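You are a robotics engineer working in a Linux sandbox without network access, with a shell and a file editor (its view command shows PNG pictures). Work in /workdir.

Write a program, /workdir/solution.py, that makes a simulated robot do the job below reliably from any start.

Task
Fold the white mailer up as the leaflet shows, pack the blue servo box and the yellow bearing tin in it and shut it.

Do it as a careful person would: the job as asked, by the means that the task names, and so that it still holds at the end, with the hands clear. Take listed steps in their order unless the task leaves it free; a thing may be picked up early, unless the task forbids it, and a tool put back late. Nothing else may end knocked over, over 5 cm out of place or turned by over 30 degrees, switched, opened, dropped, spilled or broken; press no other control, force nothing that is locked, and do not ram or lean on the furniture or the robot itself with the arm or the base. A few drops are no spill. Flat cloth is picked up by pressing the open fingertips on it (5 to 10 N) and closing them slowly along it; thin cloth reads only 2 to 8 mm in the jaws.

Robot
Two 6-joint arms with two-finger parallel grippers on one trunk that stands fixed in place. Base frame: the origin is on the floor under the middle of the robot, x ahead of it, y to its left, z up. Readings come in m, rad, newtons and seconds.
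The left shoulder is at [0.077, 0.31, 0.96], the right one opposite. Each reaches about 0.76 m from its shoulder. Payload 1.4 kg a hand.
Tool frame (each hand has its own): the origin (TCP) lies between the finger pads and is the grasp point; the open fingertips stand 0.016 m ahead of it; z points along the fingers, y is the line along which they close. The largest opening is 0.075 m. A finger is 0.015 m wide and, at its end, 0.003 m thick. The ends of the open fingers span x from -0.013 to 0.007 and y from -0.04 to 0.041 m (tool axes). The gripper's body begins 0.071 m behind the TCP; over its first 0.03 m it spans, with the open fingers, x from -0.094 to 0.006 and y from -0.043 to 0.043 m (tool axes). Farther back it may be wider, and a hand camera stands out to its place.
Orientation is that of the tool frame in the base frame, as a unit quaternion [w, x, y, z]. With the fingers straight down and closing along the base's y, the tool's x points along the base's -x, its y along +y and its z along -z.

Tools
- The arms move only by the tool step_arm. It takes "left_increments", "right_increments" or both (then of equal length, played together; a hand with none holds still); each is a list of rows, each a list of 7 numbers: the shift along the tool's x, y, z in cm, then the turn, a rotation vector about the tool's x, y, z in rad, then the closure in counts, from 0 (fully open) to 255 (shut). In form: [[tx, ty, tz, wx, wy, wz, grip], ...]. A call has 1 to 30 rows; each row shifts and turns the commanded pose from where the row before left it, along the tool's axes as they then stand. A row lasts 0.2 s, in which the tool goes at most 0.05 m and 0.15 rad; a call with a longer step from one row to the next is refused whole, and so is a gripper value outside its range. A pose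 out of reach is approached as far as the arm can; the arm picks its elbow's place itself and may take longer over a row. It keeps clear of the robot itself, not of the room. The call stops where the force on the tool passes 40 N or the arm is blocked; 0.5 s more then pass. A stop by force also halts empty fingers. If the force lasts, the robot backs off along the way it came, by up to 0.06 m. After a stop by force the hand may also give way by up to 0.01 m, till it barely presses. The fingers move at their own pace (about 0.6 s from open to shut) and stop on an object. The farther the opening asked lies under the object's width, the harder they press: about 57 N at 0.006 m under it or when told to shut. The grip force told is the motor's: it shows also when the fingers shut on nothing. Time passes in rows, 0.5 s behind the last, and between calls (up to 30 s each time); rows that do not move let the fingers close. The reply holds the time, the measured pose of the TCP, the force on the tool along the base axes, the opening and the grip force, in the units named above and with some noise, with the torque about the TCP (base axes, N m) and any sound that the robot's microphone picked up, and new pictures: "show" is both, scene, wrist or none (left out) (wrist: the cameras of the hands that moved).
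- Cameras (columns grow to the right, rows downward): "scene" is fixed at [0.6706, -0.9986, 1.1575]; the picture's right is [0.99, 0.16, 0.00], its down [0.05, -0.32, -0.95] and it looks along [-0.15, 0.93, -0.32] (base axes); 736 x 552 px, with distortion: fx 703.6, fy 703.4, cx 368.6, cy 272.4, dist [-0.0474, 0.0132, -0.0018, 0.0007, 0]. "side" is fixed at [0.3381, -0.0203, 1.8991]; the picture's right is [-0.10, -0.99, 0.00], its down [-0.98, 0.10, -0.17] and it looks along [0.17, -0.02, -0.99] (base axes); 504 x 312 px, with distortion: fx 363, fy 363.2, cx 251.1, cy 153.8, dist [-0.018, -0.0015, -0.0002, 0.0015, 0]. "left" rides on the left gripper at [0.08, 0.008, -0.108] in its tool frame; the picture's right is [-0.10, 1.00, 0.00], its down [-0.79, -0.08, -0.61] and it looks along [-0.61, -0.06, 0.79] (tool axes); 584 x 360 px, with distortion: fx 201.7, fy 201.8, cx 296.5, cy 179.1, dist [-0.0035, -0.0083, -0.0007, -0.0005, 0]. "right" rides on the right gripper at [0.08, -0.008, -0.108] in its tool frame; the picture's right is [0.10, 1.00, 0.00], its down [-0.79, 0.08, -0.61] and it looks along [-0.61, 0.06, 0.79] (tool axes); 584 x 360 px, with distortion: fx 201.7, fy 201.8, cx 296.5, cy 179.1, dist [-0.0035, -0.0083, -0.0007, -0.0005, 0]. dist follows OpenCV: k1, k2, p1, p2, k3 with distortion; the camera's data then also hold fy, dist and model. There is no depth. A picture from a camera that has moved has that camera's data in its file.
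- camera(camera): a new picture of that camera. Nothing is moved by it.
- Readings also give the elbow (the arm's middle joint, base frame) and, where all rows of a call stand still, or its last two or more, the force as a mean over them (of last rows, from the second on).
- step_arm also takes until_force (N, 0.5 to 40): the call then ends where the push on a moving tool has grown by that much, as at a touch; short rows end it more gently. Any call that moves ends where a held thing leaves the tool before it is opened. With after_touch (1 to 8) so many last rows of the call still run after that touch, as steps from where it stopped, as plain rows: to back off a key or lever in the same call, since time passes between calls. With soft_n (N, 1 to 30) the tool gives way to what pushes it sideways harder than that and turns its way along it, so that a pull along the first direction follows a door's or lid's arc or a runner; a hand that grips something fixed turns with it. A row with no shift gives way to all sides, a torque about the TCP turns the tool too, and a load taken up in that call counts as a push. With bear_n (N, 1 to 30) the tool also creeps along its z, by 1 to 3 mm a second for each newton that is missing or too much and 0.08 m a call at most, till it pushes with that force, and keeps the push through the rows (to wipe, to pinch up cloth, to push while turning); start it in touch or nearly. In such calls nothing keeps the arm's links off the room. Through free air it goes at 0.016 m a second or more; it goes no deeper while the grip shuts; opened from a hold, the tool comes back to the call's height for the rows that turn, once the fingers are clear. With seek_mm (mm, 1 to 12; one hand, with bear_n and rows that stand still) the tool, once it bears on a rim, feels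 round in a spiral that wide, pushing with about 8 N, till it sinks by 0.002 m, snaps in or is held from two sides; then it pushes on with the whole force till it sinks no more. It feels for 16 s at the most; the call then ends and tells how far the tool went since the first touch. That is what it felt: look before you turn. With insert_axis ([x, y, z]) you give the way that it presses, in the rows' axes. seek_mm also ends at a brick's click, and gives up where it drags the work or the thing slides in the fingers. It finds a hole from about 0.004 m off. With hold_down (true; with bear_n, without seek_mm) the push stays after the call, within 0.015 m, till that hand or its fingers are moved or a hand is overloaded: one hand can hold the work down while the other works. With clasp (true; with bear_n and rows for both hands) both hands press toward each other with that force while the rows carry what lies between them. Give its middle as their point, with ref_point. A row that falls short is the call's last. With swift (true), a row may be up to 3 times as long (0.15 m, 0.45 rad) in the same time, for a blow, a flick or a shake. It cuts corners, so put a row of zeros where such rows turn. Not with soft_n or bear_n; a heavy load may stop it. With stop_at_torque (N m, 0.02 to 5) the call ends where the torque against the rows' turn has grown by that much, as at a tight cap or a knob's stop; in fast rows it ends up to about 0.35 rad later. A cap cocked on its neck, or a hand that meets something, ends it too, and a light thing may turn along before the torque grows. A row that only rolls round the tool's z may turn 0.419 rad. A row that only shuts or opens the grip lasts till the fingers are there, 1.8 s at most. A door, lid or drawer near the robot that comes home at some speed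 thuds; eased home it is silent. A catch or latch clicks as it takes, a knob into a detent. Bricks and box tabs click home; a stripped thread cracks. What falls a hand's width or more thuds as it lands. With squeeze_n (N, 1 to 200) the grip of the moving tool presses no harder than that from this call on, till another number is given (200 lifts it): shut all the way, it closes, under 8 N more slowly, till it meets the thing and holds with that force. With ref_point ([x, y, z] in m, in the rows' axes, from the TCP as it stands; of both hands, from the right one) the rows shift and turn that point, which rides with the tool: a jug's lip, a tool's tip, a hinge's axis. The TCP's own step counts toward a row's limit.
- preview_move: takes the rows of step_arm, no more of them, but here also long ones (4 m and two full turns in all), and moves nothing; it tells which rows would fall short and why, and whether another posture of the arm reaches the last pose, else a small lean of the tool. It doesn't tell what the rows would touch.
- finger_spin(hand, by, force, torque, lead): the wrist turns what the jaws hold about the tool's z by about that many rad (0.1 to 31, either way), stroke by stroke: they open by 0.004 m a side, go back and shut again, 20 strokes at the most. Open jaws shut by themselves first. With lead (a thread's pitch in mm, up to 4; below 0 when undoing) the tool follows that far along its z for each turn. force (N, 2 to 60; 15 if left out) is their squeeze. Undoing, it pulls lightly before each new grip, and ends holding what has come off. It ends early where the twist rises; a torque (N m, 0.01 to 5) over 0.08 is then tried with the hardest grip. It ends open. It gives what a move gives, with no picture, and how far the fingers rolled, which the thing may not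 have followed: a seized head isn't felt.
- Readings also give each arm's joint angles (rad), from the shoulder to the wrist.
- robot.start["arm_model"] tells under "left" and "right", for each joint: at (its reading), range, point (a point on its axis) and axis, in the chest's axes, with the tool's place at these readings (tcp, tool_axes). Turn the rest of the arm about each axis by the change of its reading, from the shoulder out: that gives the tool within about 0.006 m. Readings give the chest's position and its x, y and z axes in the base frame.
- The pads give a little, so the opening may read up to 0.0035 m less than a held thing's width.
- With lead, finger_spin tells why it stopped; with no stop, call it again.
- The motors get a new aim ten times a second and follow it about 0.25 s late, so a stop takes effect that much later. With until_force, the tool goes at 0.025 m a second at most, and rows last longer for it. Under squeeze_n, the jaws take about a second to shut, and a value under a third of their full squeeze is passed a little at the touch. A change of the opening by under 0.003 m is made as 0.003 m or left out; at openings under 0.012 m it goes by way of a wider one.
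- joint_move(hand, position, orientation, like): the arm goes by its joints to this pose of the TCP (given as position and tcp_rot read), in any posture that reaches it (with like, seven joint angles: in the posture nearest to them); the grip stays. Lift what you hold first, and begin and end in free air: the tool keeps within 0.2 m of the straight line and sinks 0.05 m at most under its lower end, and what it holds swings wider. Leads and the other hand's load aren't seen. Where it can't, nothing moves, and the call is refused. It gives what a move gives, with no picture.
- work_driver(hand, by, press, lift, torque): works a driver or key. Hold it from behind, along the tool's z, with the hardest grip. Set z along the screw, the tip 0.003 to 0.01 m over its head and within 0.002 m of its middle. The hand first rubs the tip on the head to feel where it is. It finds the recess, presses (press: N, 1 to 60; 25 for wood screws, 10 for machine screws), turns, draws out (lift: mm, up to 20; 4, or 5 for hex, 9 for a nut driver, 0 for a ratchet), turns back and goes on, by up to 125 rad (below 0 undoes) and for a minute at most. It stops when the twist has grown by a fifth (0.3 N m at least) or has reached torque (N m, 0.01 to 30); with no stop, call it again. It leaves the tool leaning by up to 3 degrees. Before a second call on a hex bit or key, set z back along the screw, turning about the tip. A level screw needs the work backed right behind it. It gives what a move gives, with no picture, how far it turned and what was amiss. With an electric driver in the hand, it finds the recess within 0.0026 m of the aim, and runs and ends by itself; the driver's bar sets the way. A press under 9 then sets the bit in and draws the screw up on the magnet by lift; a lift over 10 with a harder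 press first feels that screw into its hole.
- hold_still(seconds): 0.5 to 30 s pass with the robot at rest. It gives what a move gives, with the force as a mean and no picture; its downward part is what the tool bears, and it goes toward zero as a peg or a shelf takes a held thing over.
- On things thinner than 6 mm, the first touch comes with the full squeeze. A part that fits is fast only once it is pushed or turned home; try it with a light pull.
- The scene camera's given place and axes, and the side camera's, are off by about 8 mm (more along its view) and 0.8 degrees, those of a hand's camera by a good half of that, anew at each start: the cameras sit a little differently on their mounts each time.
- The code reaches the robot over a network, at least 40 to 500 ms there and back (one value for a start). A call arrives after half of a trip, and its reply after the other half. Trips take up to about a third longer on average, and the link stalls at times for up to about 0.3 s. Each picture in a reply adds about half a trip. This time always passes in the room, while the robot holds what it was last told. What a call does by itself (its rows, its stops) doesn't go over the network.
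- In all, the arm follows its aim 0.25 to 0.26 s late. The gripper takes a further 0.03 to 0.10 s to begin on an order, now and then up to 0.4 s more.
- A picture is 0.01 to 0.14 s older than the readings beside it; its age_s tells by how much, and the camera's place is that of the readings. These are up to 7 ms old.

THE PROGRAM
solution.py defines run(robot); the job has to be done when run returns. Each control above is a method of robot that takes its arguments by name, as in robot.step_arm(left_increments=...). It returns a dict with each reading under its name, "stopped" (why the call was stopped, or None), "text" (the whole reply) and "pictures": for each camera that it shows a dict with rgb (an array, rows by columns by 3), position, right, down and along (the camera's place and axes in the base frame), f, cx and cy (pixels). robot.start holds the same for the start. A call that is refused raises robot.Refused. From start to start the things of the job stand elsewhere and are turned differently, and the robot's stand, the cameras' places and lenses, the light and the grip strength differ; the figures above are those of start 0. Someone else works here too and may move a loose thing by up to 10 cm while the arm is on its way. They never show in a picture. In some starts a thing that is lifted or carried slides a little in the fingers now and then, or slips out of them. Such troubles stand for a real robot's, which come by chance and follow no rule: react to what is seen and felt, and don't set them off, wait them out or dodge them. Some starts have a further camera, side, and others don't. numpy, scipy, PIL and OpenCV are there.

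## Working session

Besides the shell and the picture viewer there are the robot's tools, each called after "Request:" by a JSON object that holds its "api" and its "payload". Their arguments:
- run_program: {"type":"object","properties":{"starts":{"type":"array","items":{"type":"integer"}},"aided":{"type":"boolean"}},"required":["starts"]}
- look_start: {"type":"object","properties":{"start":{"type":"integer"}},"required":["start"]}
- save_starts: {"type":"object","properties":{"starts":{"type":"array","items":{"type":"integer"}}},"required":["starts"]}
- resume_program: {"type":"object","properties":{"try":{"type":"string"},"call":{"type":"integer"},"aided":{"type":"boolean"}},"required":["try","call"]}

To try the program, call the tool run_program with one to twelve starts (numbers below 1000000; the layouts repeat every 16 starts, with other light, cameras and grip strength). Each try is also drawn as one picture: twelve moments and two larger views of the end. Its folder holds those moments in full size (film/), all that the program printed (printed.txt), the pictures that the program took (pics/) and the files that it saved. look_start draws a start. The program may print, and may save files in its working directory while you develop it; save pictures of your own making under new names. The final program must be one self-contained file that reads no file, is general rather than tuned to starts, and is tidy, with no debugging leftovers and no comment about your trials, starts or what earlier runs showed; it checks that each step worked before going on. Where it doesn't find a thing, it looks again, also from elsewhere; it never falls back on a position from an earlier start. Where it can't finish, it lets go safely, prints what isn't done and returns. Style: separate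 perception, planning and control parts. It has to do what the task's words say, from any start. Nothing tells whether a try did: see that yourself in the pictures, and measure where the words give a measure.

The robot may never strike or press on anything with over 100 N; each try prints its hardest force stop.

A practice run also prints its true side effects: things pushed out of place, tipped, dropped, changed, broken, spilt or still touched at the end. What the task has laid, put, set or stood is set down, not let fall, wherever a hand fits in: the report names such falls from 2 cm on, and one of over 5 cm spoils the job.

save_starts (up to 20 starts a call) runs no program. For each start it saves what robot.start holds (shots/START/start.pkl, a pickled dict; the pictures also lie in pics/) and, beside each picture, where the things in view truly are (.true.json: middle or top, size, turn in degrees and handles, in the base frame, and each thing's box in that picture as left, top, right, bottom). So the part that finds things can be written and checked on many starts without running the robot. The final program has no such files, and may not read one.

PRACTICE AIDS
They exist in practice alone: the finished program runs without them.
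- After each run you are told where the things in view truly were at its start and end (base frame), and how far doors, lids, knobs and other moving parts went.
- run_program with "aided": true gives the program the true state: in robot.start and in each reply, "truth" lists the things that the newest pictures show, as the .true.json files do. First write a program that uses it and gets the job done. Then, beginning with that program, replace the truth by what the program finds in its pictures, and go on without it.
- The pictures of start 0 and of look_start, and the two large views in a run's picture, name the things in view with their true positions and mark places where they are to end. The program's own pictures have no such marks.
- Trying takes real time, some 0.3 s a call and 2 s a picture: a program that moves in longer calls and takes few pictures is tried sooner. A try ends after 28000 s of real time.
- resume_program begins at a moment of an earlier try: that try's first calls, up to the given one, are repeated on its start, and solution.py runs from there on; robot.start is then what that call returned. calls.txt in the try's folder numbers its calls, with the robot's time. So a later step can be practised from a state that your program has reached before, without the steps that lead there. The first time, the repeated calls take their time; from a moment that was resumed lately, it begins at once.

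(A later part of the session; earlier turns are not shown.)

```bash
cd /workdir; dev/lg
```

```text
friction left [0.24 0.51 0.23 0.07 0.27 0.29] [0.13 0.4 0.71 0.45 0.21 0.17]
friction right [0.2 0.99 0.51 0.45 0.43 0.38] [0.1 0.36 0.59 0.39 0.14 0.15]
misfits [2.7 1.5 1.6 2.6 3.5 2.6 2.9 2.2 3.3 2.5 2.9 2.4 2.6 2.5 2.9 1.8]
world shift [-11.6 -4.8] -1.1
CHECKPOINT survey call 40
[-8.3 -0.3 13.9]
hold [-14.3 -3.9 3.6] [-1.3, 1.0, 9.7]
--- vert
above [233.5 -0. 9.8] [0.6, -0.3, 1.4] @410,50,-77
settled [233.5 -0. 9.8] [0.6, -0.3, 1.4] @410,50,-77
down [233.8 -2.2 -0.6] [-2.7, -1.3, 3.1] @410,50,-77
224 [232.2 -1. -0.3] [-2.3, -2.7, 2.6] @410,50,-77
218 [228.5 -0.9 -0.6] [-3.3, -4.0, 2.7] @410,50,-77
212 [224.5 -1.1 -0.3] [-2.3, -3.8, 3.2] @410,50,-77
206 [221.7 -1. -0.3] [-2.2, -4.8, 2.8] @410,50,-77
(206, 3) [221.8 -0.9 3.8] [-0.4, -3.4, -1.2] ROW=1 @410,50,-77
(206, 8) [221.5 -1.2 6. ] [1.4, -2.6, -1.9] RIW=1 ROW=2 RWT=1 @410,50,-77
(203, 15) [220.7 -0.9 12.8] [0.8, -3.8, -1.5] RIW=3 ROW=3 RWT=3 @410,50,-77
(198, 25) [218.4 -0.9 23.9] [2.1, -2.9, -0.6] RIW=5 ROW=6 RWT=5 @410,50,-77
(185, 35) [213.1 -0.5 36.4] [0.5, -5.1, -0.4] RIW=11 ROW=6 RWT=11 @410,50,-77
back [253.4 -0.5 33.8] [1.1, -0.2, -1.1] @410,50,-77
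--- shut50
above [234.1 1.4 7.4] [-0.1, -1.4, 0.9] @410,50,-77
settled [232.9 4.4 14.6] [-2.4, -0.6, -1.5] @410,50,-77
down [234.2 2.1 -1.5] [-3.3, -0.2, 3.2] @410,50,-77
224 [226.6 1.9 -1. ] [3.5, -1.4, 0.3] @410,50,-77
218 [225.3 2. -0.9] [4.2, -3.4, 1.0] @410,50,-77
212 [222.7 2.8 -1. ] [4.2, -4.4, 0.7] @410,50,-77
206 [221.7 2.9 -1.3] [3.9, -6.3, 2.0] @410,50,-77
(206, 3) [221.9 2.4 -0.3] [5.4, -5.3, -1.6] @410,50,-77
(206, 8) [207. 0.6 5.6] [3.9, 0.0, -1.2] @410,50,-77
(203, 15) [203. -4.7 10.6] [2.2, -1.2, -3.4] @410,50,-77
(198, 25) [197.9 -2.4 22.1] [3.7, 0.5, -2.1] @410,50,-77
(185, 35) [185.8 -0.4 33.3] [3.4, -1.5, -0.4] @410,50,-77
back [250.6 0.7 33.9] [-4.4, 1.5, 0.1] @410,50,-77
--- open50
above [236. 0.5 9.7] [0.3, -1.1, 1.1] @410,50,-77
settled [234.5 4.6 10.7] [-2.1, -0.2, 2.2] @410,50,-77
down [233.9 1.2 -1.1] [-4.2, 0.1, 5.1] @410,50,-77
224 [230.6 1.6 -0.1] [3.2, -3.5, 0.6] @410,50,-77
218 [228.9 2.4 -0. ] [5.4, -4.8, 1.6] @410,50,-77
212 [222.9 3.8 -0.4] [4.3, -3.0, 1.9] @410,50,-77
206 [220.4 4. -0.3] [3.9, -5.0, 2.2] @410,50,-77
(206, 3) [220.2 3.8 0.7] [2.7, -4.1, -0.8] @410,50,-77
(206, 8) [219.4 1.3 2.8] [1.9, -3.7, -0.6] @410,51,-77
(203, 15) [203.1 -2.1 13.6] [3.4, -0.6, -1.5] @410,51,-77
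(198, 25) [199.4 -3.1 23. ] [1.3, -0.1, -0.7] @410,51,-77
(185, 35) [185. -0.8 33.6] [4.0, -0.1, 0.0] @410,51,-77
back [251.5 -1.1 34.4] [-3.7, 0.4, 0.7] @410,51,-77
--- A30
above [234.3 -1.6 6.5] [-1.2, 0.2, 1.0] @410,51,-77
settled [234.4 -0.9 9.1] [1.7, -0.5, -1.3] @410,51,-77
down [234.5 -1.1 2. ] [1.5, -1.1, 4.6] @410,51,-77
224 [233. -0.8 2.6] [2.3, -4.8, 1.7] @410,51,-77
218 [230.6 1.1 2.7] [4.2, -5.0, 1.9] @410,51,-77
212 [225.6 2.8 2.4] [2.5, -5.0, 3.0] @410,51,-77
206 [220.4 4.4 2.5] [3.6, -4.6, 3.1] @410,51,-77
(206, 3) [213.9 3.5 5.1] [3.3, -3.2, 0.5] @410,51,-77
(206, 8) [212.7 2.8 6.6] [3.6, -1.5, -0.7] @410,51,-77
(203, 15) [204.3 -1.2 12.5] [2.6, -0.6, -1.5] @410,51,-77
(198, 25) [197.6 -1.3 22.4] [3.0, -0.2, -1.5] @410,51,-77
(185, 35) [184.9 -2.6 33.3] [3.4, -0.9, -0.6] @410,51,-77
back [251. -1.6 34.4] [-1.4, 0.1, 1.5] @410,51,-77
calls 107 real 185
```

```bash
cd /workdir; ls; ls dev src runs; wc -l src/*.py dev/*.py; cat dev/mk dev/lg
```

```text
__pycache__
dev
pics
runs
shots
solution.py
src
start0
dev:
__pycache__
bot.py
cam.py
core.py
flat.py
geo.py
harness.py
k0.py
kin.py
leaf.py
lg
mk
mont.py
summ.py
t1.py
t2.py
t3.py
t4.py
t5.py
t6.py
t7.py
x.py
xlib.py

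runs:
002_start0
003_start1
004_start1
005_start1
006_start2
007_start9
008_start2

src:
10_geometry.py
20_arm.py
30_mailer.py
40_perception.py
60_control.py
70_survey.py
  104 src/10_geometry.py
  124 src/20_arm.py
   88 src/30_mailer.py
  198 src/40_perception.py
  138 src/60_control.py
   60 src/70_survey.py
   61 dev/bot.py
   20 dev/cam.py
    3 dev/core.py
   39 dev/flat.py
   13 dev/geo.py
   56 dev/harness.py
   17 dev/k0.py
   53 dev/kin.py
    8 dev/leaf.py
   14 dev/mont.py
   18 dev/summ.py
   12 dev/t1.py
   42 dev/t2.py
   32 dev/t3.py
   12 dev/t4.py
   15 dev/t5.py
   30 dev/t6.py
   23 dev/t7.py
   21 dev/x.py
   13 dev/xlib.py
 1214 total
#!/bin/bash
# dev/mk experiment.py : build a development solution.py
cd /workdir; cat src/[0-9]*.py dev/harness.py dev/xlib.py $1 > solution.py; python3 -m py_compile solution.py
#!/bin/bash
d=$(ls -d /workdir/runs/* | sort -V | tail -1); sed 's/  */ /g;s/\[ /[/g' $d/log.txt | cut -c1-${1:-200}
```

```bash
cd /workdir; cat src/10_geometry.py src/20_arm.py src/30_mailer.py
```

```text
import cv2
import numpy as np
from scipy.ndimage import gaussian_filter, map_coordinates
from scipy.optimize import least_squares
from scipy.spatial.transform import Rotation

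# ======================================================================================
# Geometry
# ======================================================================================

rad, deg = np.radians, np.degrees
HANDS = ("left", "right")
SIDE = {"left": -1, "right": 1}
OTHER = {"left": "right", "right": "left"}
TABLE_Z = 0.74


class Unfinished(Exception):
    """The job cannot go on; the message says what is not done."""


def mm(*values):
    return np.array(values, float) / 1000


def unit(v):
    v = np.asarray(v, float)
    return v / np.linalg.norm(v)


def wrap(angle):
    return (angle + np.pi) % (2 * np.pi) - np.pi


def rot_x(a):
    c, s = np.cos(a), np.sin(a)
    return np.array([[1, 0, 0], [0, c, -s], [0, s, c]])


def rot_y(a):
    c, s = np.cos(a), np.sin(a)
    return np.array([[c, 0, s], [0, 1, 0], [-s, 0, c]])


def rot_z(a):
    c, s = np.cos(a), np.sin(a)
    return np.array([[c, -s, 0], [s, c, 0], [0, 0, 1]])


def rot_exp(w):
    return cv2.Rodrigues(np.array(w, float))[0]


def rot_log(R):
    return Rotation.from_matrix(R).as_rotvec()


def pose(p=(0, 0, 0), R=None):
    """A 4 x 4 rigid transform."""
    T = np.eye(4)
    T[:3, 3] = p
    if R is not None:
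        T[:3, :3] = R
    return T


def nudge(v):
    """The small transform given by a shift and a rotation vector."""
    return pose(v[:3], rot_exp(v[3:]))


def inverse(T):
    return pose(-T[:3, :3].T @ T[:3, 3], T[:3, :3].T)


def apply(T, points):
    return np.asarray(points) @ T[:3, :3].T + T[:3, 3]


def on_table(x, y, yaw):
    return pose((x, y, TABLE_Z), rot_z(yaw))


def yaw_of(T):
    return np.arctan2(T[1, 0], T[0, 0])


def gap(A, B):
    """Distance and angle between two poses."""
    return np.linalg.norm(A[:3, 3] - B[:3, 3]), np.linalg.norm(rot_log(A[:3, :3].T @ B[:3, :3]))


def blend(A, B, t):
    turn = rot_exp(t * rot_log(A[:3, :3].T @ B[:3, :3]))
    return pose(A[:3, 3] + t * (B[:3, 3] - A[:3, 3]), A[:3, :3] @ turn)


def attitude(fingers, camera_side):
    """Tool axes from the way the fingers point and the side that the camera is on."""
    z = unit(fingers)
    x = unit(np.asarray(camera_side, float) - z * (z @ camera_side))
    return np.column_stack([x, np.cross(z, x), z])


# ======================================================================================
# Arm model
# ======================================================================================

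DOWN = np.diag([-1.0, 1.0, -1.0])
JOINT_LOW = np.array([-2.583, -1.536, 0.39, -1.536, 0.035, -2.059])
JOINT_HIGH = np.array([3.019, 2.059, 3.054, 1.536, 3.107, 2.059])
JOINT_STIFFNESS = np.array([80.0, 80.0, 80.0, 10.0, 10.0, 10.0])
JOINT_FRICTION = rad(np.array([0.25, 0.65, 0.45, 0.4, 0.35, 0.35]))
UPPER_ARM, FOREARM, FOREARM_BEND = 0.264, np.hypot(0.245, 0.06), np.arctan2(0.06, 0.245)
WRIST_LINK = 0.074
WRIST_TO_TCP = mm(44, 0, 166.3)
TIP = mm(0, 0, 16)
OPENING = 0.075


def arm_root(hand):
    return np.array([0.06, -0.3 * SIDE[hand], 0.96])


def arm_chain(hand, q):
    """The TCP's pose, and a point on and the direction of each joint's axis."""
    s, root = SIDE[hand], arm_root(hand)
    R1 = rot_z(s * q[0])
    shoulder = root + 0.02 * R1[:, 0]
    elbow = shoulder + UPPER_ARM * (R1 @ rot_y(q[1]))[:, 2]
    wrist = elbow + FOREARM * (R1 @ rot_y(q[1] + q[2] - FOREARM_BEND))[:, 2]
    R4 = R1 @ rot_y(q[1] + q[2] + q[3] - np.pi)
    centre = wrist - WRIST_LINK * R4[:, 2]
    R5 = R4 @ rot_x(-s * (q[4] - np.pi / 2))
    R = R5 @ rot_z(-s * q[5]) @ DOWN
    points = np.array([root, shoulder, elbow, wrist, centre, centre])
    axes = np.array([[0, 0, s], R1[:, 1], R1[:, 1], R1[:, 1], -s * R4[:, 0], -s * R5[:, 2]])
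    return pose(centre + R @ WRIST_TO_TCP, R), points, axes


def forward(hand, q):
    return arm_chain(hand, q)[0]


def backward(hand, T):
    """Joint angles for a pose of the TCP; beyond reach the arm is stretched toward it."""
    s = SIDE[hand]
    centre = T[:3, 3] - T[:3, :3] @ WRIST_TO_TCP - arm_root(hand)
    swing = np.arctan2(centre[1], centre[0])
    M = rot_z(-swing) @ T[:3, :3] @ DOWN
    pitch, roll = np.arctan2(M[0, 2], M[2, 2]), np.arctan2(M[1, 0], M[1, 1])
    lean = -np.arcsin(np.clip(M[1, 2], -1, 1))
    r = np.hypot(centre[0], centre[1]) - 0.02 + WRIST_LINK * np.sin(pitch)
    z = centre[2] + WRIST_LINK * np.cos(pitch)
    cosine = (r * r + z * z - UPPER_ARM**2 - FOREARM**2) / (2 * UPPER_ARM * FOREARM)
    bend = np.arccos(np.clip(cosine, -1, 1))
    q2 = np.arctan2(r, z) - np.arctan2(FOREARM * np.sin(bend), UPPER_ARM + FOREARM * np.cos(bend))
    q3 = bend + FOREARM_BEND
    return np.array([s * swing, q2, q3, pitch + np.pi - q2 - q3, np.pi / 2 - s * lean, -s * roll])


def joint_room(q):
    """The least distance of any joint from its end."""
    return min((q - JOINT_LOW).min(), (JOINT_HIGH - q).min())


def joint_load(hand, q, point, force):
    """The joint torques that exert a force at a point of the hand."""
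    _, points, axes = arm_chain(hand, q)
    return np.cross(axes, point - points) @ force


def weight_load(hand, q):
    """The joint torques from the arm's own weight."""
    T, points, axes = arm_chain(hand, q)
    masses = np.array([1.47, 0.98, 0.47, 0.4, 0.6])
    centres = np.array([(points[1] + points[2]) / 2, (points[2] + points[3]) / 2,
                        0.3 * points[3] + 0.7 * points[4],
                        points[4] + 0.03 * T[:3, 2], points[4] + 0.09 * T[:3, 2]])
    borne = np.arange(1, 6)[None, :] >= np.arange(6)[:, None]
    moment = ((centres[None] - points[:, None]) * (borne * masses)[..., None]).sum(1)
    return 9.81 * (axes[:, 1] * moment[:, 0] - axes[:, 0] * moment[:, 1])


class ArmModel:
    """Where a hand and its camera truly are for given motor readings.

    The errors are rows of six: joint offsets, sag per newton metre, gain, the play in
    the gears, the place of the arm's root, and the camera's seat on the hand.
    """

    SPREAD = np.array([[0.03] * 6,
                       [0.001, 0.002, 0.002, 0.015, 0.015, 0.001],
                       [0.006] * 6,
                       [0.002, 0.001, 0.001, 0.001, 0.001, 0.001],
                       [0.004] * 3 + [0.004] * 3,
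                       [0.007] * 3 + [0.008] * 3])
    MIDDLE = np.array([0.6, 1.0, 1.3, 0.9, np.pi / 2, 0.0])

    def __init__(self, hand, seat):
        self.hand, self.seat = hand, seat
        self.errors = np.zeros((6, 6))

    def _joint_error(self, q, heading, load=None):
        offset, sag, gain, play = self.errors[:4]
        load = weight_load(self.hand, q) if load is None else load
        return offset + sag * load + gain * (q - self.MIDDLE) + play * heading

    def _root(self):
        root = pose(arm_root(self.hand))
        return root @ nudge(self.errors[4]) @ inverse(root)

    def tool(self, q, heading=0.0, load=None):
        return self._root() @ forward(self.hand, q + self._joint_error(q, heading, load))

    def camera_in_tool(self):
        return pose(self.errors[5, :3]) @ self.seat @ pose(R=rot_exp(self.errors[5, 3:]))

    def joints(self, T, heading=0.0):
        """The motor readings at which the TCP truly has this pose."""
        wanted = backward(self.hand, inverse(self._root()) @ T)
        q = wanted - self.errors[0]
        return wanted - self._joint_error(q, heading)

    def reaches(self, T, room=0.03):
        return joint_room(self.joints(T)) > room


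# ======================================================================================
# The mailer: its die line in mm, from the middle of the floor, x right, y toward the lid
# ======================================================================================

BOARD = 0.003


def mirrored(outline):
    return [(-x, y) for x, y in outline[::-1]]


def both_halves(half):
    return list(half) + mirrored(half)


def flipped(outline):
    return [(x, -y) for x, y in outline[::-1]]


EAR = [(95, 60.3), (144.7, 60.3), (147.9, 63.5), (147.9, 98.7), (124, 112.3), (95, 114.6)]
WING = [(87.3, 118.7), (101, 122), (112.2, 130.3), (124.7, 143.9), (137.8, 165.2),
        (137.8, 202.2), (87.3, 219.6)]
TUCK = [(83.4, 225.3), (83.4, 258.5), (80.8, 267.5), (73.3, 275.2), (63.5, 277.8)]
NOTCH = [(0, -106), (7.5, -108.5), (11.5, -116.8)]

# name: (parent, a point on the crease, the crease's direction, outline anticlockwise)
PANELS = {
    "floor": (None, None, None, both_halves([(98.3, -56.5), (98.3, 56.5)])),
    "front wall": ("floor", (0, -56.5), (-1, 0),
                   mirrored(NOTCH[1:]) + NOTCH + [(95, -116.8), (95, -56.5), (-95, -56.5),
                                                  (-95, -116.8)]),
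    "back wall": ("floor", (0, 56.5), (1, 0), both_halves([(95, 56.5), (95, 115.5)])),
    "lid": ("back wall", (0, 115.5), (1, 0), both_halves([(87.3, 115.5), (87.3, 225.3)])),
    "tuck flap": ("lid", (0, 225.3), (1, 0), both_halves(TUCK)),
}
for _hand, _s in SIDE.items():
    for _name, _parent, _crease, _outline in (
        ("front ear", "front wall", 95, flipped(EAR)),
        ("back ear", "back wall", 95, EAR),
        ("lid wing", "lid", 87.3, WING),
        ("outer wall", "floor", 98.3, [(98.3, -58.3), (157.3, -58.3), (157.3, 58.3), (98.3, 58.3)]),
        ("wall top", f"{_hand} outer wall", 157.3,
         [(157.3, -54.4), (164.2, -54.4), (164.2, 54.4), (157.3, 54.4)]),
        ("inner wall", f"{_hand} wall top", 164.2,
         [(164.2, -54.4), (222.8, -51.6), (222.8, 51.6), (164.2, 54.4)]),
    ):
        PANELS[f"{_hand} {_name}"] = (_parent, (_s * _crease, 0), (0, -_s),
                                      _outline if _s > 0 else mirrored(_outline))
CREASES = [name for name in PANELS if name != "floor"]


def panel_poses(angles):
    """For each panel the transform from the flat blank to its folded place."""
    poses = {"floor": np.eye(4)}
    for name in CREASES:
        parent, point, direction, _ = PANELS[name]
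        hinge = np.append(mm(*point), BOARD / 2)
        R = rot_exp(np.append(direction, 0) * angles.get(name, 0.0))
        poses[name] = poses[parent] @ pose(hinge - R @ hinge, R)
    return poses


def blank_mask(x, y):
    """Which of these places (m) the flat blank covers."""
    image = np.zeros((1200, 1200), np.uint8)
    for *_, outline in PANELS.values():
        cv2.fillPoly(image, [np.round(np.array(outline) * 2 + 600).astype(np.int32)], 1)
    return map_coordinates(image, [y * 2000 + 600, x * 2000 + 600], order=0) > 0


def blank_rim(step=4.0):
    """Points on the outer rim of the flat blank's upper face, and their outward normals."""
    points, normals = [], []
    for *_, outline in PANELS.values():
        for a, b in zip(np.array(outline), np.roll(outline, -1, 0)):
            length = np.linalg.norm(b - a)
            count = int(length / step) if length > 9 else 0
            for t in (np.arange(count) + 0.5) / max(count, 1):
                points.append((a + t * (b - a)) / 1000)
                normals.append([(b[1] - a[1]) / length, (a[0] - b[0]) / length])
    points, normals = np.array(points), np.array(normals)
    outside = ~blank_mask(*(points + 0.005 * normals).T)
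    at_tab = (abs(points[:, 0]) > 0.22) & (abs(abs(points[:, 1]) - 0.03) < 0.014)
    keep = outside & ~at_tab
    return (np.column_stack([points[keep], np.full(keep.sum(), BOARD)]),
            np.column_stack([normals[keep], np.zeros(keep.sum())]))
```

```bash
cd /workdir; cat src/60_control.py src/70_survey.py dev/harness.py dev/xlib.py dev/x.py
```

```text
# ======================================================================================
# Control
# ======================================================================================

def read_pose(reply, hand):
    w, x, y, z = reply[f"{hand}_tcp_rot"]
    return pose(reply[f"{hand}_position"], Rotation.from_quat([x, y, z, w]).as_matrix())


class Way:
    """A point on a hand's way: its true pose, opening (m) and the push (N) it is to give."""

    def __init__(self, tool, opening=None, push=(0, 0, 0)):
        self.tool, self.opening, self.push = tool, opening, np.asarray(push, float)


class Hands:
    """Moves both hands in true poses, making up for the joints' errors and friction."""

    ROWS_PER_CALL = 30

    def __init__(self, robot):
        self.robot, self.reply = robot, robot.start
        self.cameras = list(robot.start["pictures"])
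        self.arms, self.command, self.goal, self.aim, self.heading = {}, {}, {}, {}, {}
        for hand in HANDS:
            tool = read_pose(self.reply, hand)
            seat = inverse(tool) @ View(robot.start["pictures"][hand]).pose
            self.arms[hand] = ArmModel(hand, seat)
            self.command[hand] = tool
            self.goal[hand] = Way(tool, self.reply[f"{hand}_gripper_width"])
            self.aim[hand], self.heading[hand] = self.joints(hand), np.zeros(6)
        self.friction = {hand: JOINT_FRICTION.copy() for hand in HANDS}
        self.fixed = {}

    def joints(self, hand):
        return backward(hand, read_pose(self.reply, hand))

    def tool(self, hand):
        """Where the hand truly is."""
        return self.arms[hand].tool(self.joints(hand), self.heading[hand])

    def width(self, hand):
        return self.reply[f"{hand}_gripper_width"]

    def recalibrated(self):
        """Restate the hands' goals after their models have changed."""
        for hand in HANDS:
            self.goal[hand].tool = self.arms[hand].tool(self.aim[hand], self.heading[hand])

    def look(self, camera):
        view = View(self.robot.camera(camera=camera)["pictures"][camera])
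        if camera in HANDS:
            view.pose = self.tool(camera) @ self.arms[camera].camera_in_tool()
        elif camera in self.fixed:
            view.pose = self.fixed[camera]
        return view

    def _rows(self, hand, way):
        """The increments that take the command to one point of a way."""
        arm = self.arms[hand]
        q = arm.joints(way.tool, self.heading[hand])
        if joint_room(q) < -0.02:
            raise Unfinished(f"the {hand} hand cannot reach {np.round(way.tool[:3, 3], 3)}")
        self.heading[hand] = np.clip(self.heading[hand] + (q - self.aim[hand]) / 0.002, -1, 1)
        self.aim[hand], self.goal[hand] = q, way
        tip = apply(forward(hand, q), TIP)
        lead = self.friction[hand] * self.heading[hand]
        lead += joint_load(hand, q, tip, way.push) / JOINT_STIFFNESS
        return self._row_to(hand, q + lead)

    def _row_to(self, hand, q):
        target = forward(hand, np.clip(q, JOINT_LOW + 0.003, JOINT_HIGH - 0.003))
        step = inverse(self.command[hand]) @ target
        shift, turn = step[:3, 3], rot_log(step[:3, :3])
        part = min(1, 0.048 / (np.linalg.norm(shift) + 1e-9), 0.145 / (np.linalg.norm(turn) + 1e-9))
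        self.command[hand] = self.command[hand] @ nudge(part * np.concatenate([shift, turn]))
        closure = int(round(255 * np.clip(1 - self.goal[hand].opening / OPENING, 0, 1)))
        return [*map(float, 100 * part * shift), *map(float, part * turn), closure]

    def _send(self, rows, **options):
        self.reply = self.robot.step_arm(**{f"{h}_increments": r for h, r in rows.items()}, **options)
        if self.reply["stopped"] or "out of reach" in self.reply["text"]:
            for hand in rows:
                self.command[hand] = read_pose(self.reply, hand)
                self.aim[hand], self.heading[hand] = self.joints(hand), np.zeros(6)
                self.goal[hand] = Way(self.tool(hand), self.goal[hand].opening)
            return False
        return True

    def move(self, ways, step=0.03, rest=0, **options):
        """Take the hands along their ways together; false if the robot stopped short.

        ways: {hand: a pose, a Way or a list of them}; step: the longest row (m).
        """
        ways = {h: [w if isinstance(w, Way) else Way(w) for w in (v if isinstance(v, list) else [v])]
                for h, v in ways.items()}
        dense = {hand: [self.goal[hand]] for hand in ways}
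        turn_step = min(0.11, 6 * step)
        for k in range(max(map(len, ways.values()))):
            legs = {h: (dense[h][-1], v[min(k, len(v) - 1)]) for h, v in ways.items()}
            gaps = np.array([gap(a.tool, b.tool) for a, b in legs.values()])
            count = max(1, int(np.ceil((gaps / [step, turn_step]).max() - 1e-6)))
            for hand, (a, b) in legs.items():
                opening = a.opening if b.opening is None else b.opening
                dense[hand] += [Way(blend(a.tool, b.tool, t), opening, a.push + t * (b.push - a.push))
                                for t in np.arange(1, count + 1) / count]
        dense = {hand: way[1:] + way[-1:] * rest for hand, way in dense.items()}
        for hand, way in dense.items():
            for point in way:
                if not self.arms[hand].reaches(point.tool, -0.02):
                    raise Unfinished(f"the {hand} hand cannot reach {np.round(point.tool[:3, 3], 3)}")
        for first in range(0, len(next(iter(dense.values()))), self.ROWS_PER_CALL):
            rows = {hand: [self._rows(hand, point) for point in way[first:first + self.ROWS_PER_CALL]]
                    for hand, way in dense.items()}
            if not self._send(rows, **options):
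                return False
        return True

    def settle(self, *hands, within=0.0012, tries=3):
        """Nudge hands in free air till their fingertips are at their goals."""
        for _ in range(tries):
            rows = {}
            for hand in hands:
                q, aim = self.joints(hand), self.aim[hand]
                off = apply(forward(hand, q), TIP) - apply(forward(hand, aim), TIP)
                if np.linalg.norm(off) > within:
                    wrong = np.abs(aim - q) > 0.0012
                    self.heading[hand][wrong] = np.sign(aim - q)[wrong]
                    now = backward(hand, self.command[hand])
                    pull = self.heading[hand] * np.maximum(self.friction[hand],
                                                           (now - q) * self.heading[hand])
                    rows[hand] = [self._row_to(hand, np.where(wrong, aim + pull, now))]
            if not rows:
                return
            self._send(rows)


def park_pose(hand):
    return pose((0.25, -0.40 * SIDE[hand], 0.96), DOWN)


def survey_poses(hand, blank, count, start):
    """Varied poses from which a hand's camera sees the blank, each reachable from the last."""
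    chance = np.random.default_rng(0)
    middle = apply(blank, mm(0, 30, 0))
    poses, last = [], start
    for _ in range(20000):
        p = middle + [chance.uniform(-0.13, 0.08), chance.uniform(-0.13, 0.13), chance.uniform(0.06, 0.16)]
        bearing = np.arctan2(*(p - arm_root(hand))[1::-1])
        lean, swing = chance.uniform(-45, 20), chance.uniform(-45, 45)
        roll = chance.uniform(20, 95) * (-1)**len(poses)
        tool = pose(p, rot_z(bearing) @ rot_y(rad(lean)) @ rot_x(rad(swing)) @ rot_z(rad(roll)) @ DOWN)
        eye, sight = apply(tool, mm(80, 0, -108)), tool[:3, :3] @ [-0.45, 0, 0.89]
        spot = eye + sight * (TABLE_Z - eye[2]) / min(sight[2], -0.1)
        low = apply(tool, [mm(-95, -70, -55), mm(-95, 70, -55), mm(100, 0, -110)])[:, 2].min()
        if sight[2] > -0.7 or np.linalg.norm(spot - middle) > 0.08 or low < TABLE_Z + 0.06 or p[0] > 0.52:
            continue
        if all(joint_room(backward(hand, blend(last, tool, t))) > 0.08 for t in np.linspace(0.1, 1, 10)):
            poses.append(tool)
            last = tool
            if len(poses) == count:
                break
    return poses


def survey(hands):
    """Find the flat blank and learn from it where hands and cameras truly are."""
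    hands.move({hand: Way(park_pose(hand), OPENING) for hand in HANDS})
    fixed = {name: hands.look(name) for name in hands.cameras if name not in HANDS}
    blank, _ = search_blank(fixed.values())
    records, fingertips = [], {}
    for hand in HANDS:
        views, lags = [], []
        hover = pose((0.33, -0.2 * SIDE[hand], 0.9), DOWN)
        hands.move({hand: hover})
        for tool in survey_poses(hand, blank, 8, hover):
            hands.move({hand: tool}, rest=1)
            view = hands.look(hand)
            seen = Sighting(view, search_blank([view], blank)[0])
            views.append(view)
            if seen.count:
                records.append((hand, hands.joints(hand), hands.heading[hand].copy(), seen, 0))
            lags.append((backward(hand, hands.command[hand]) - hands.joints(hand)) * hands.heading[hand])
        hands.friction[hand] = (np.median(lags, 0) + JOINT_FRICTION) / 2
        note("friction", hand, np.round(deg(np.median(lags, 0)), 2), np.round(deg(np.std(lags, 0)), 2))
        fingertips[hand] = (views[0], find_fingertips(views, hands.arms[hand].seat))
        hands.move({hand: [hover, park_pose(hand)]})
    (blank,), misfits = calibrate(hands.arms, records, fingertips, [blank])
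    note("misfits", np.round(misfits, 1))
    hands.recalibrated()
    for name, view in fixed.items():
        seen = Sighting(view, search_blank([view])[0])
        if seen.count:
            hands.fixed[name] = blank @ seen.camera
    return blank


# development only
import pickle,glob,os,time,traceback
np.set_printoptions(precision=4,suppress=True,linewidth=170)
_LOG=open('log.txt','w');SHOTS=[]
def note(*a): print(*a,file=_LOG,flush=True)
SHORT=lambda n:''.join(w[0] for w in n.replace('white mailer ','').split()).upper()
class Spy:
    def __init__(s,robot): s.r=robot;s.start=robot.start;s.n=0;s.Refused=robot.Refused;s.last=robot.start;s.truth={};s.tag='';s._tr(robot.start)
    def _tr(s,r):
        t=r.get('truth')
        if isinstance(t,dict): t=t['things']
        s.fresh={x['name']:x for x in t or []};s.truth.update(s.fresh)
    def __getattr__(s,name):
        f=getattr(s.r,name)
        def g(**k):
            r=f(**k);s.n+=1;s._tr(r)
            if 'time_s' in r: s.last=r
            extra=[l for l in r['text'].split('\n') if l and not any(l.startswith(k) for k in('left_','right_','chest','time_s','left joints allow','right joints allow','taken'))]
            if extra or r['stopped']: note('  #%d'%s.n,r['stopped'] or '',*extra)
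            return r
        return g
_look=Hands.look
def _look2(self,camera,tag=None):
    v=_look(self,camera);sp=self.robot
    SHOTS.append(dict(tag=f'{camera} {sp.tag if tag is None else tag} #{sp.n}',cam=camera,pic=dict(rgb=v.rgb,position=v.pose[:3,3],right=v.pose[:3,0],down=v.pose[:3,1],along=v.pose[:3,2],f=v.focal[0],fy=v.focal[1],cx=v.centre[0],cy=v.centre[1],dist=v.distortion),truth=dict(sp.fresh),tools={h:self.tool(h) for h in HANDS},widths={h:self.width(h) for h in HANDS},joints={h:self.joints(h) for h in HANDS},W=getattr(self,'W',None)))
    return v
Hands.look=_look2
def true_frame(sp):
    m=sp.truth['white mailer'];return on_table(*m['centre'][:2],rad(m['yaw']))
def angles(sp,only=None):
    m=sp.truth.get('white mailer')
    if not m: return ''
    return ' '.join(f'{SHORT(n)}={t["now"]:.0f}' for n,t in sorted(sp.fresh.items()) if 'now' in t and (SHORT(n) in only.split() if only else abs(t['now'])>0.5))+f' @{m["centre"][0]*1000:.0f},{m["centre"][1]*1000:.0f},{m["yaw"]:.0f}'+(f' tilt {m["tilt"]}' if m.get('tilt') else '')
def checkpoint(hands,name,**state):
    sp=hands.robot;d={k:v for k,v in hands.__dict__.items() if k not in('robot','reply')}
    d['arms']={h:(a.seat,a.errors) for h,a in hands.arms.items()};d['goal']={h:w.__dict__ for h,w in hands.goal.items()}
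    r=sp.hold_still(seconds=0.5);hands.reply=r
    pickle.dump(dict(h=d,state=state,n=sp.n,truth=sp.truth,name=name,key=(r['time_s'],r['left_position'],r['right_position'])),open(f'ck_{name}.pkl','wb'));note(f'CHECKPOINT {name} call {sp.n}')
def restore(sp):
    r=sp.start
    if r['time_s']==0: return None,None,None
    best=None
    for f in glob.glob('/workdir/runs/*/ck_*.pkl'):
        c=pickle.load(open(f,'rb'));k=c['key'];e=abs(k[0]-r['time_s'])*0.001+np.abs(np.r_[k[1],k[2]]-np.r_[r['left_position'],r['right_position']]).sum()-1e-14*os.path.getmtime(f)
        if best is None or e<best[0]: best=(e,c,f)
    e,c,f=best;note('resumed',f,round(e,4))
    h=Hands.__new__(Hands);h.__dict__.update(c['h']);h.robot=sp;h.reply=r;sp.n=c['n'];sp.truth={**c['truth'],**sp.truth}
    for k in HANDS:
        a=ArmModel(k,h.arms[k][0]);a.errors=h.arms[k][1];h.arms[k]=a;h.goal[k]=Way(**h.goal[k])
    return h,c['name'],c['state']
def run(robot):
    sp=Spy(robot);t=time.time()
    try: main(sp)
    except Exception: note(traceback.format_exc()[-900:])
    finally:
        note('calls',sp.n,'real',round(time.time()-t));pickle.dump(SHOTS,open('shots.pkl','wb'))
def begin(sp):
    hands,name,state=restore(sp)
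    if hands is None:
        hands=Hands(sp);B=survey(hands)
        if sp.truth: hands.W=B@inverse(true_frame(sp));note('world shift',np.round((B-true_frame(sp))[:2,3]*1000,1),round(deg(yaw_of(hands.W)),1))
        checkpoint(hands,'survey',B=B);return hands,'survey',dict(B=B)
    return hands,name,state
def at(B,p,R,tip=TIP): return B@pose(mm(*p)-R@tip,R)
def where(hands,h,B,tip=TIP): return np.round(apply(inverse(B)@hands.tool(h),tip)*1000,1)
def tilted(toward,t):
    "fingers leaning t degrees from down toward the horizontal bearing (deg)"
    return np.array([np.cos(rad(toward))*np.sin(rad(t)),np.sin(rad(toward))*np.sin(rad(t)),-np.cos(rad(t))])
def flat(b): return np.array([np.cos(rad(b)),np.sin(rad(b)),0])
def main(sp):
    hands,name,S=begin(sp);B=S['B']
    RL=attitude([0.2,0,-1],[-1,0,0])
    hands.move({'left':at(B,(-10,0,80),RL),'right':Way(at(B,(260,0,120),attitude([0,0,-1],[0,-1,0])),0)})
    hands.move({'left':at(B,(-10,0,10),RL)});note(where(hands,'left',B))
    hands.move({'left':Way(at(B,(-10,0,3),RL),push=(0,0,-8))},step=0.003,rest=2);note('hold',where(hands,'left',B),hands.reply['left_contact_force'])
    def st(tag): note(tag,where(hands,'right',B,tip),hands.reply['right_contact_force'],angles(sp))
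    for name,t,g,xh in(('vert',0,0,[0,-1,0]),('shut50',50,0,[0,-1,0]),('open50',50,OPENING,[0,-1,0]),('A30',30,0,[-1,0,0])):
        R=attitude(tilted(180,t),xh);tip=np.array([0,np.sign(-R[2,1])*(0.0025+g/2) if abs(R[2,1])>.1 else 0,0.016])
        note('---',name)
        hands.move({'right':[at(B,(250,0,60),R,tip),Way(at(B,(234,0,10),R,tip),g)]},rest=2);st('above');hands.settle('right');st('settled')
        P=(0,0,-1.5)
        hands.move({'right':Way(at(B,(234,0,0),R,tip),push=P)},step=0.004,rest=1);st('down')
        for x in(224,218,212,206):
            hands.move({'right':Way(at(B,(x,0,0),R,tip),push=P)},step=0.003,rest=1);st(x)
        hands.look('right',name)
        for x,z in((206,3),(206,8),(203,15),(198,25),(185,35)):
            hands.move({'right':at(B,(x,0,z),R,tip)},step=0.003,rest=1);st((x,z))
        hands.look('right',name)
        hands.move({'right':at(B,(250,0,35),R,tip)},rest=1);st('back')
        if sp.truth['white mailer right inner wall']['now']>4: break
```

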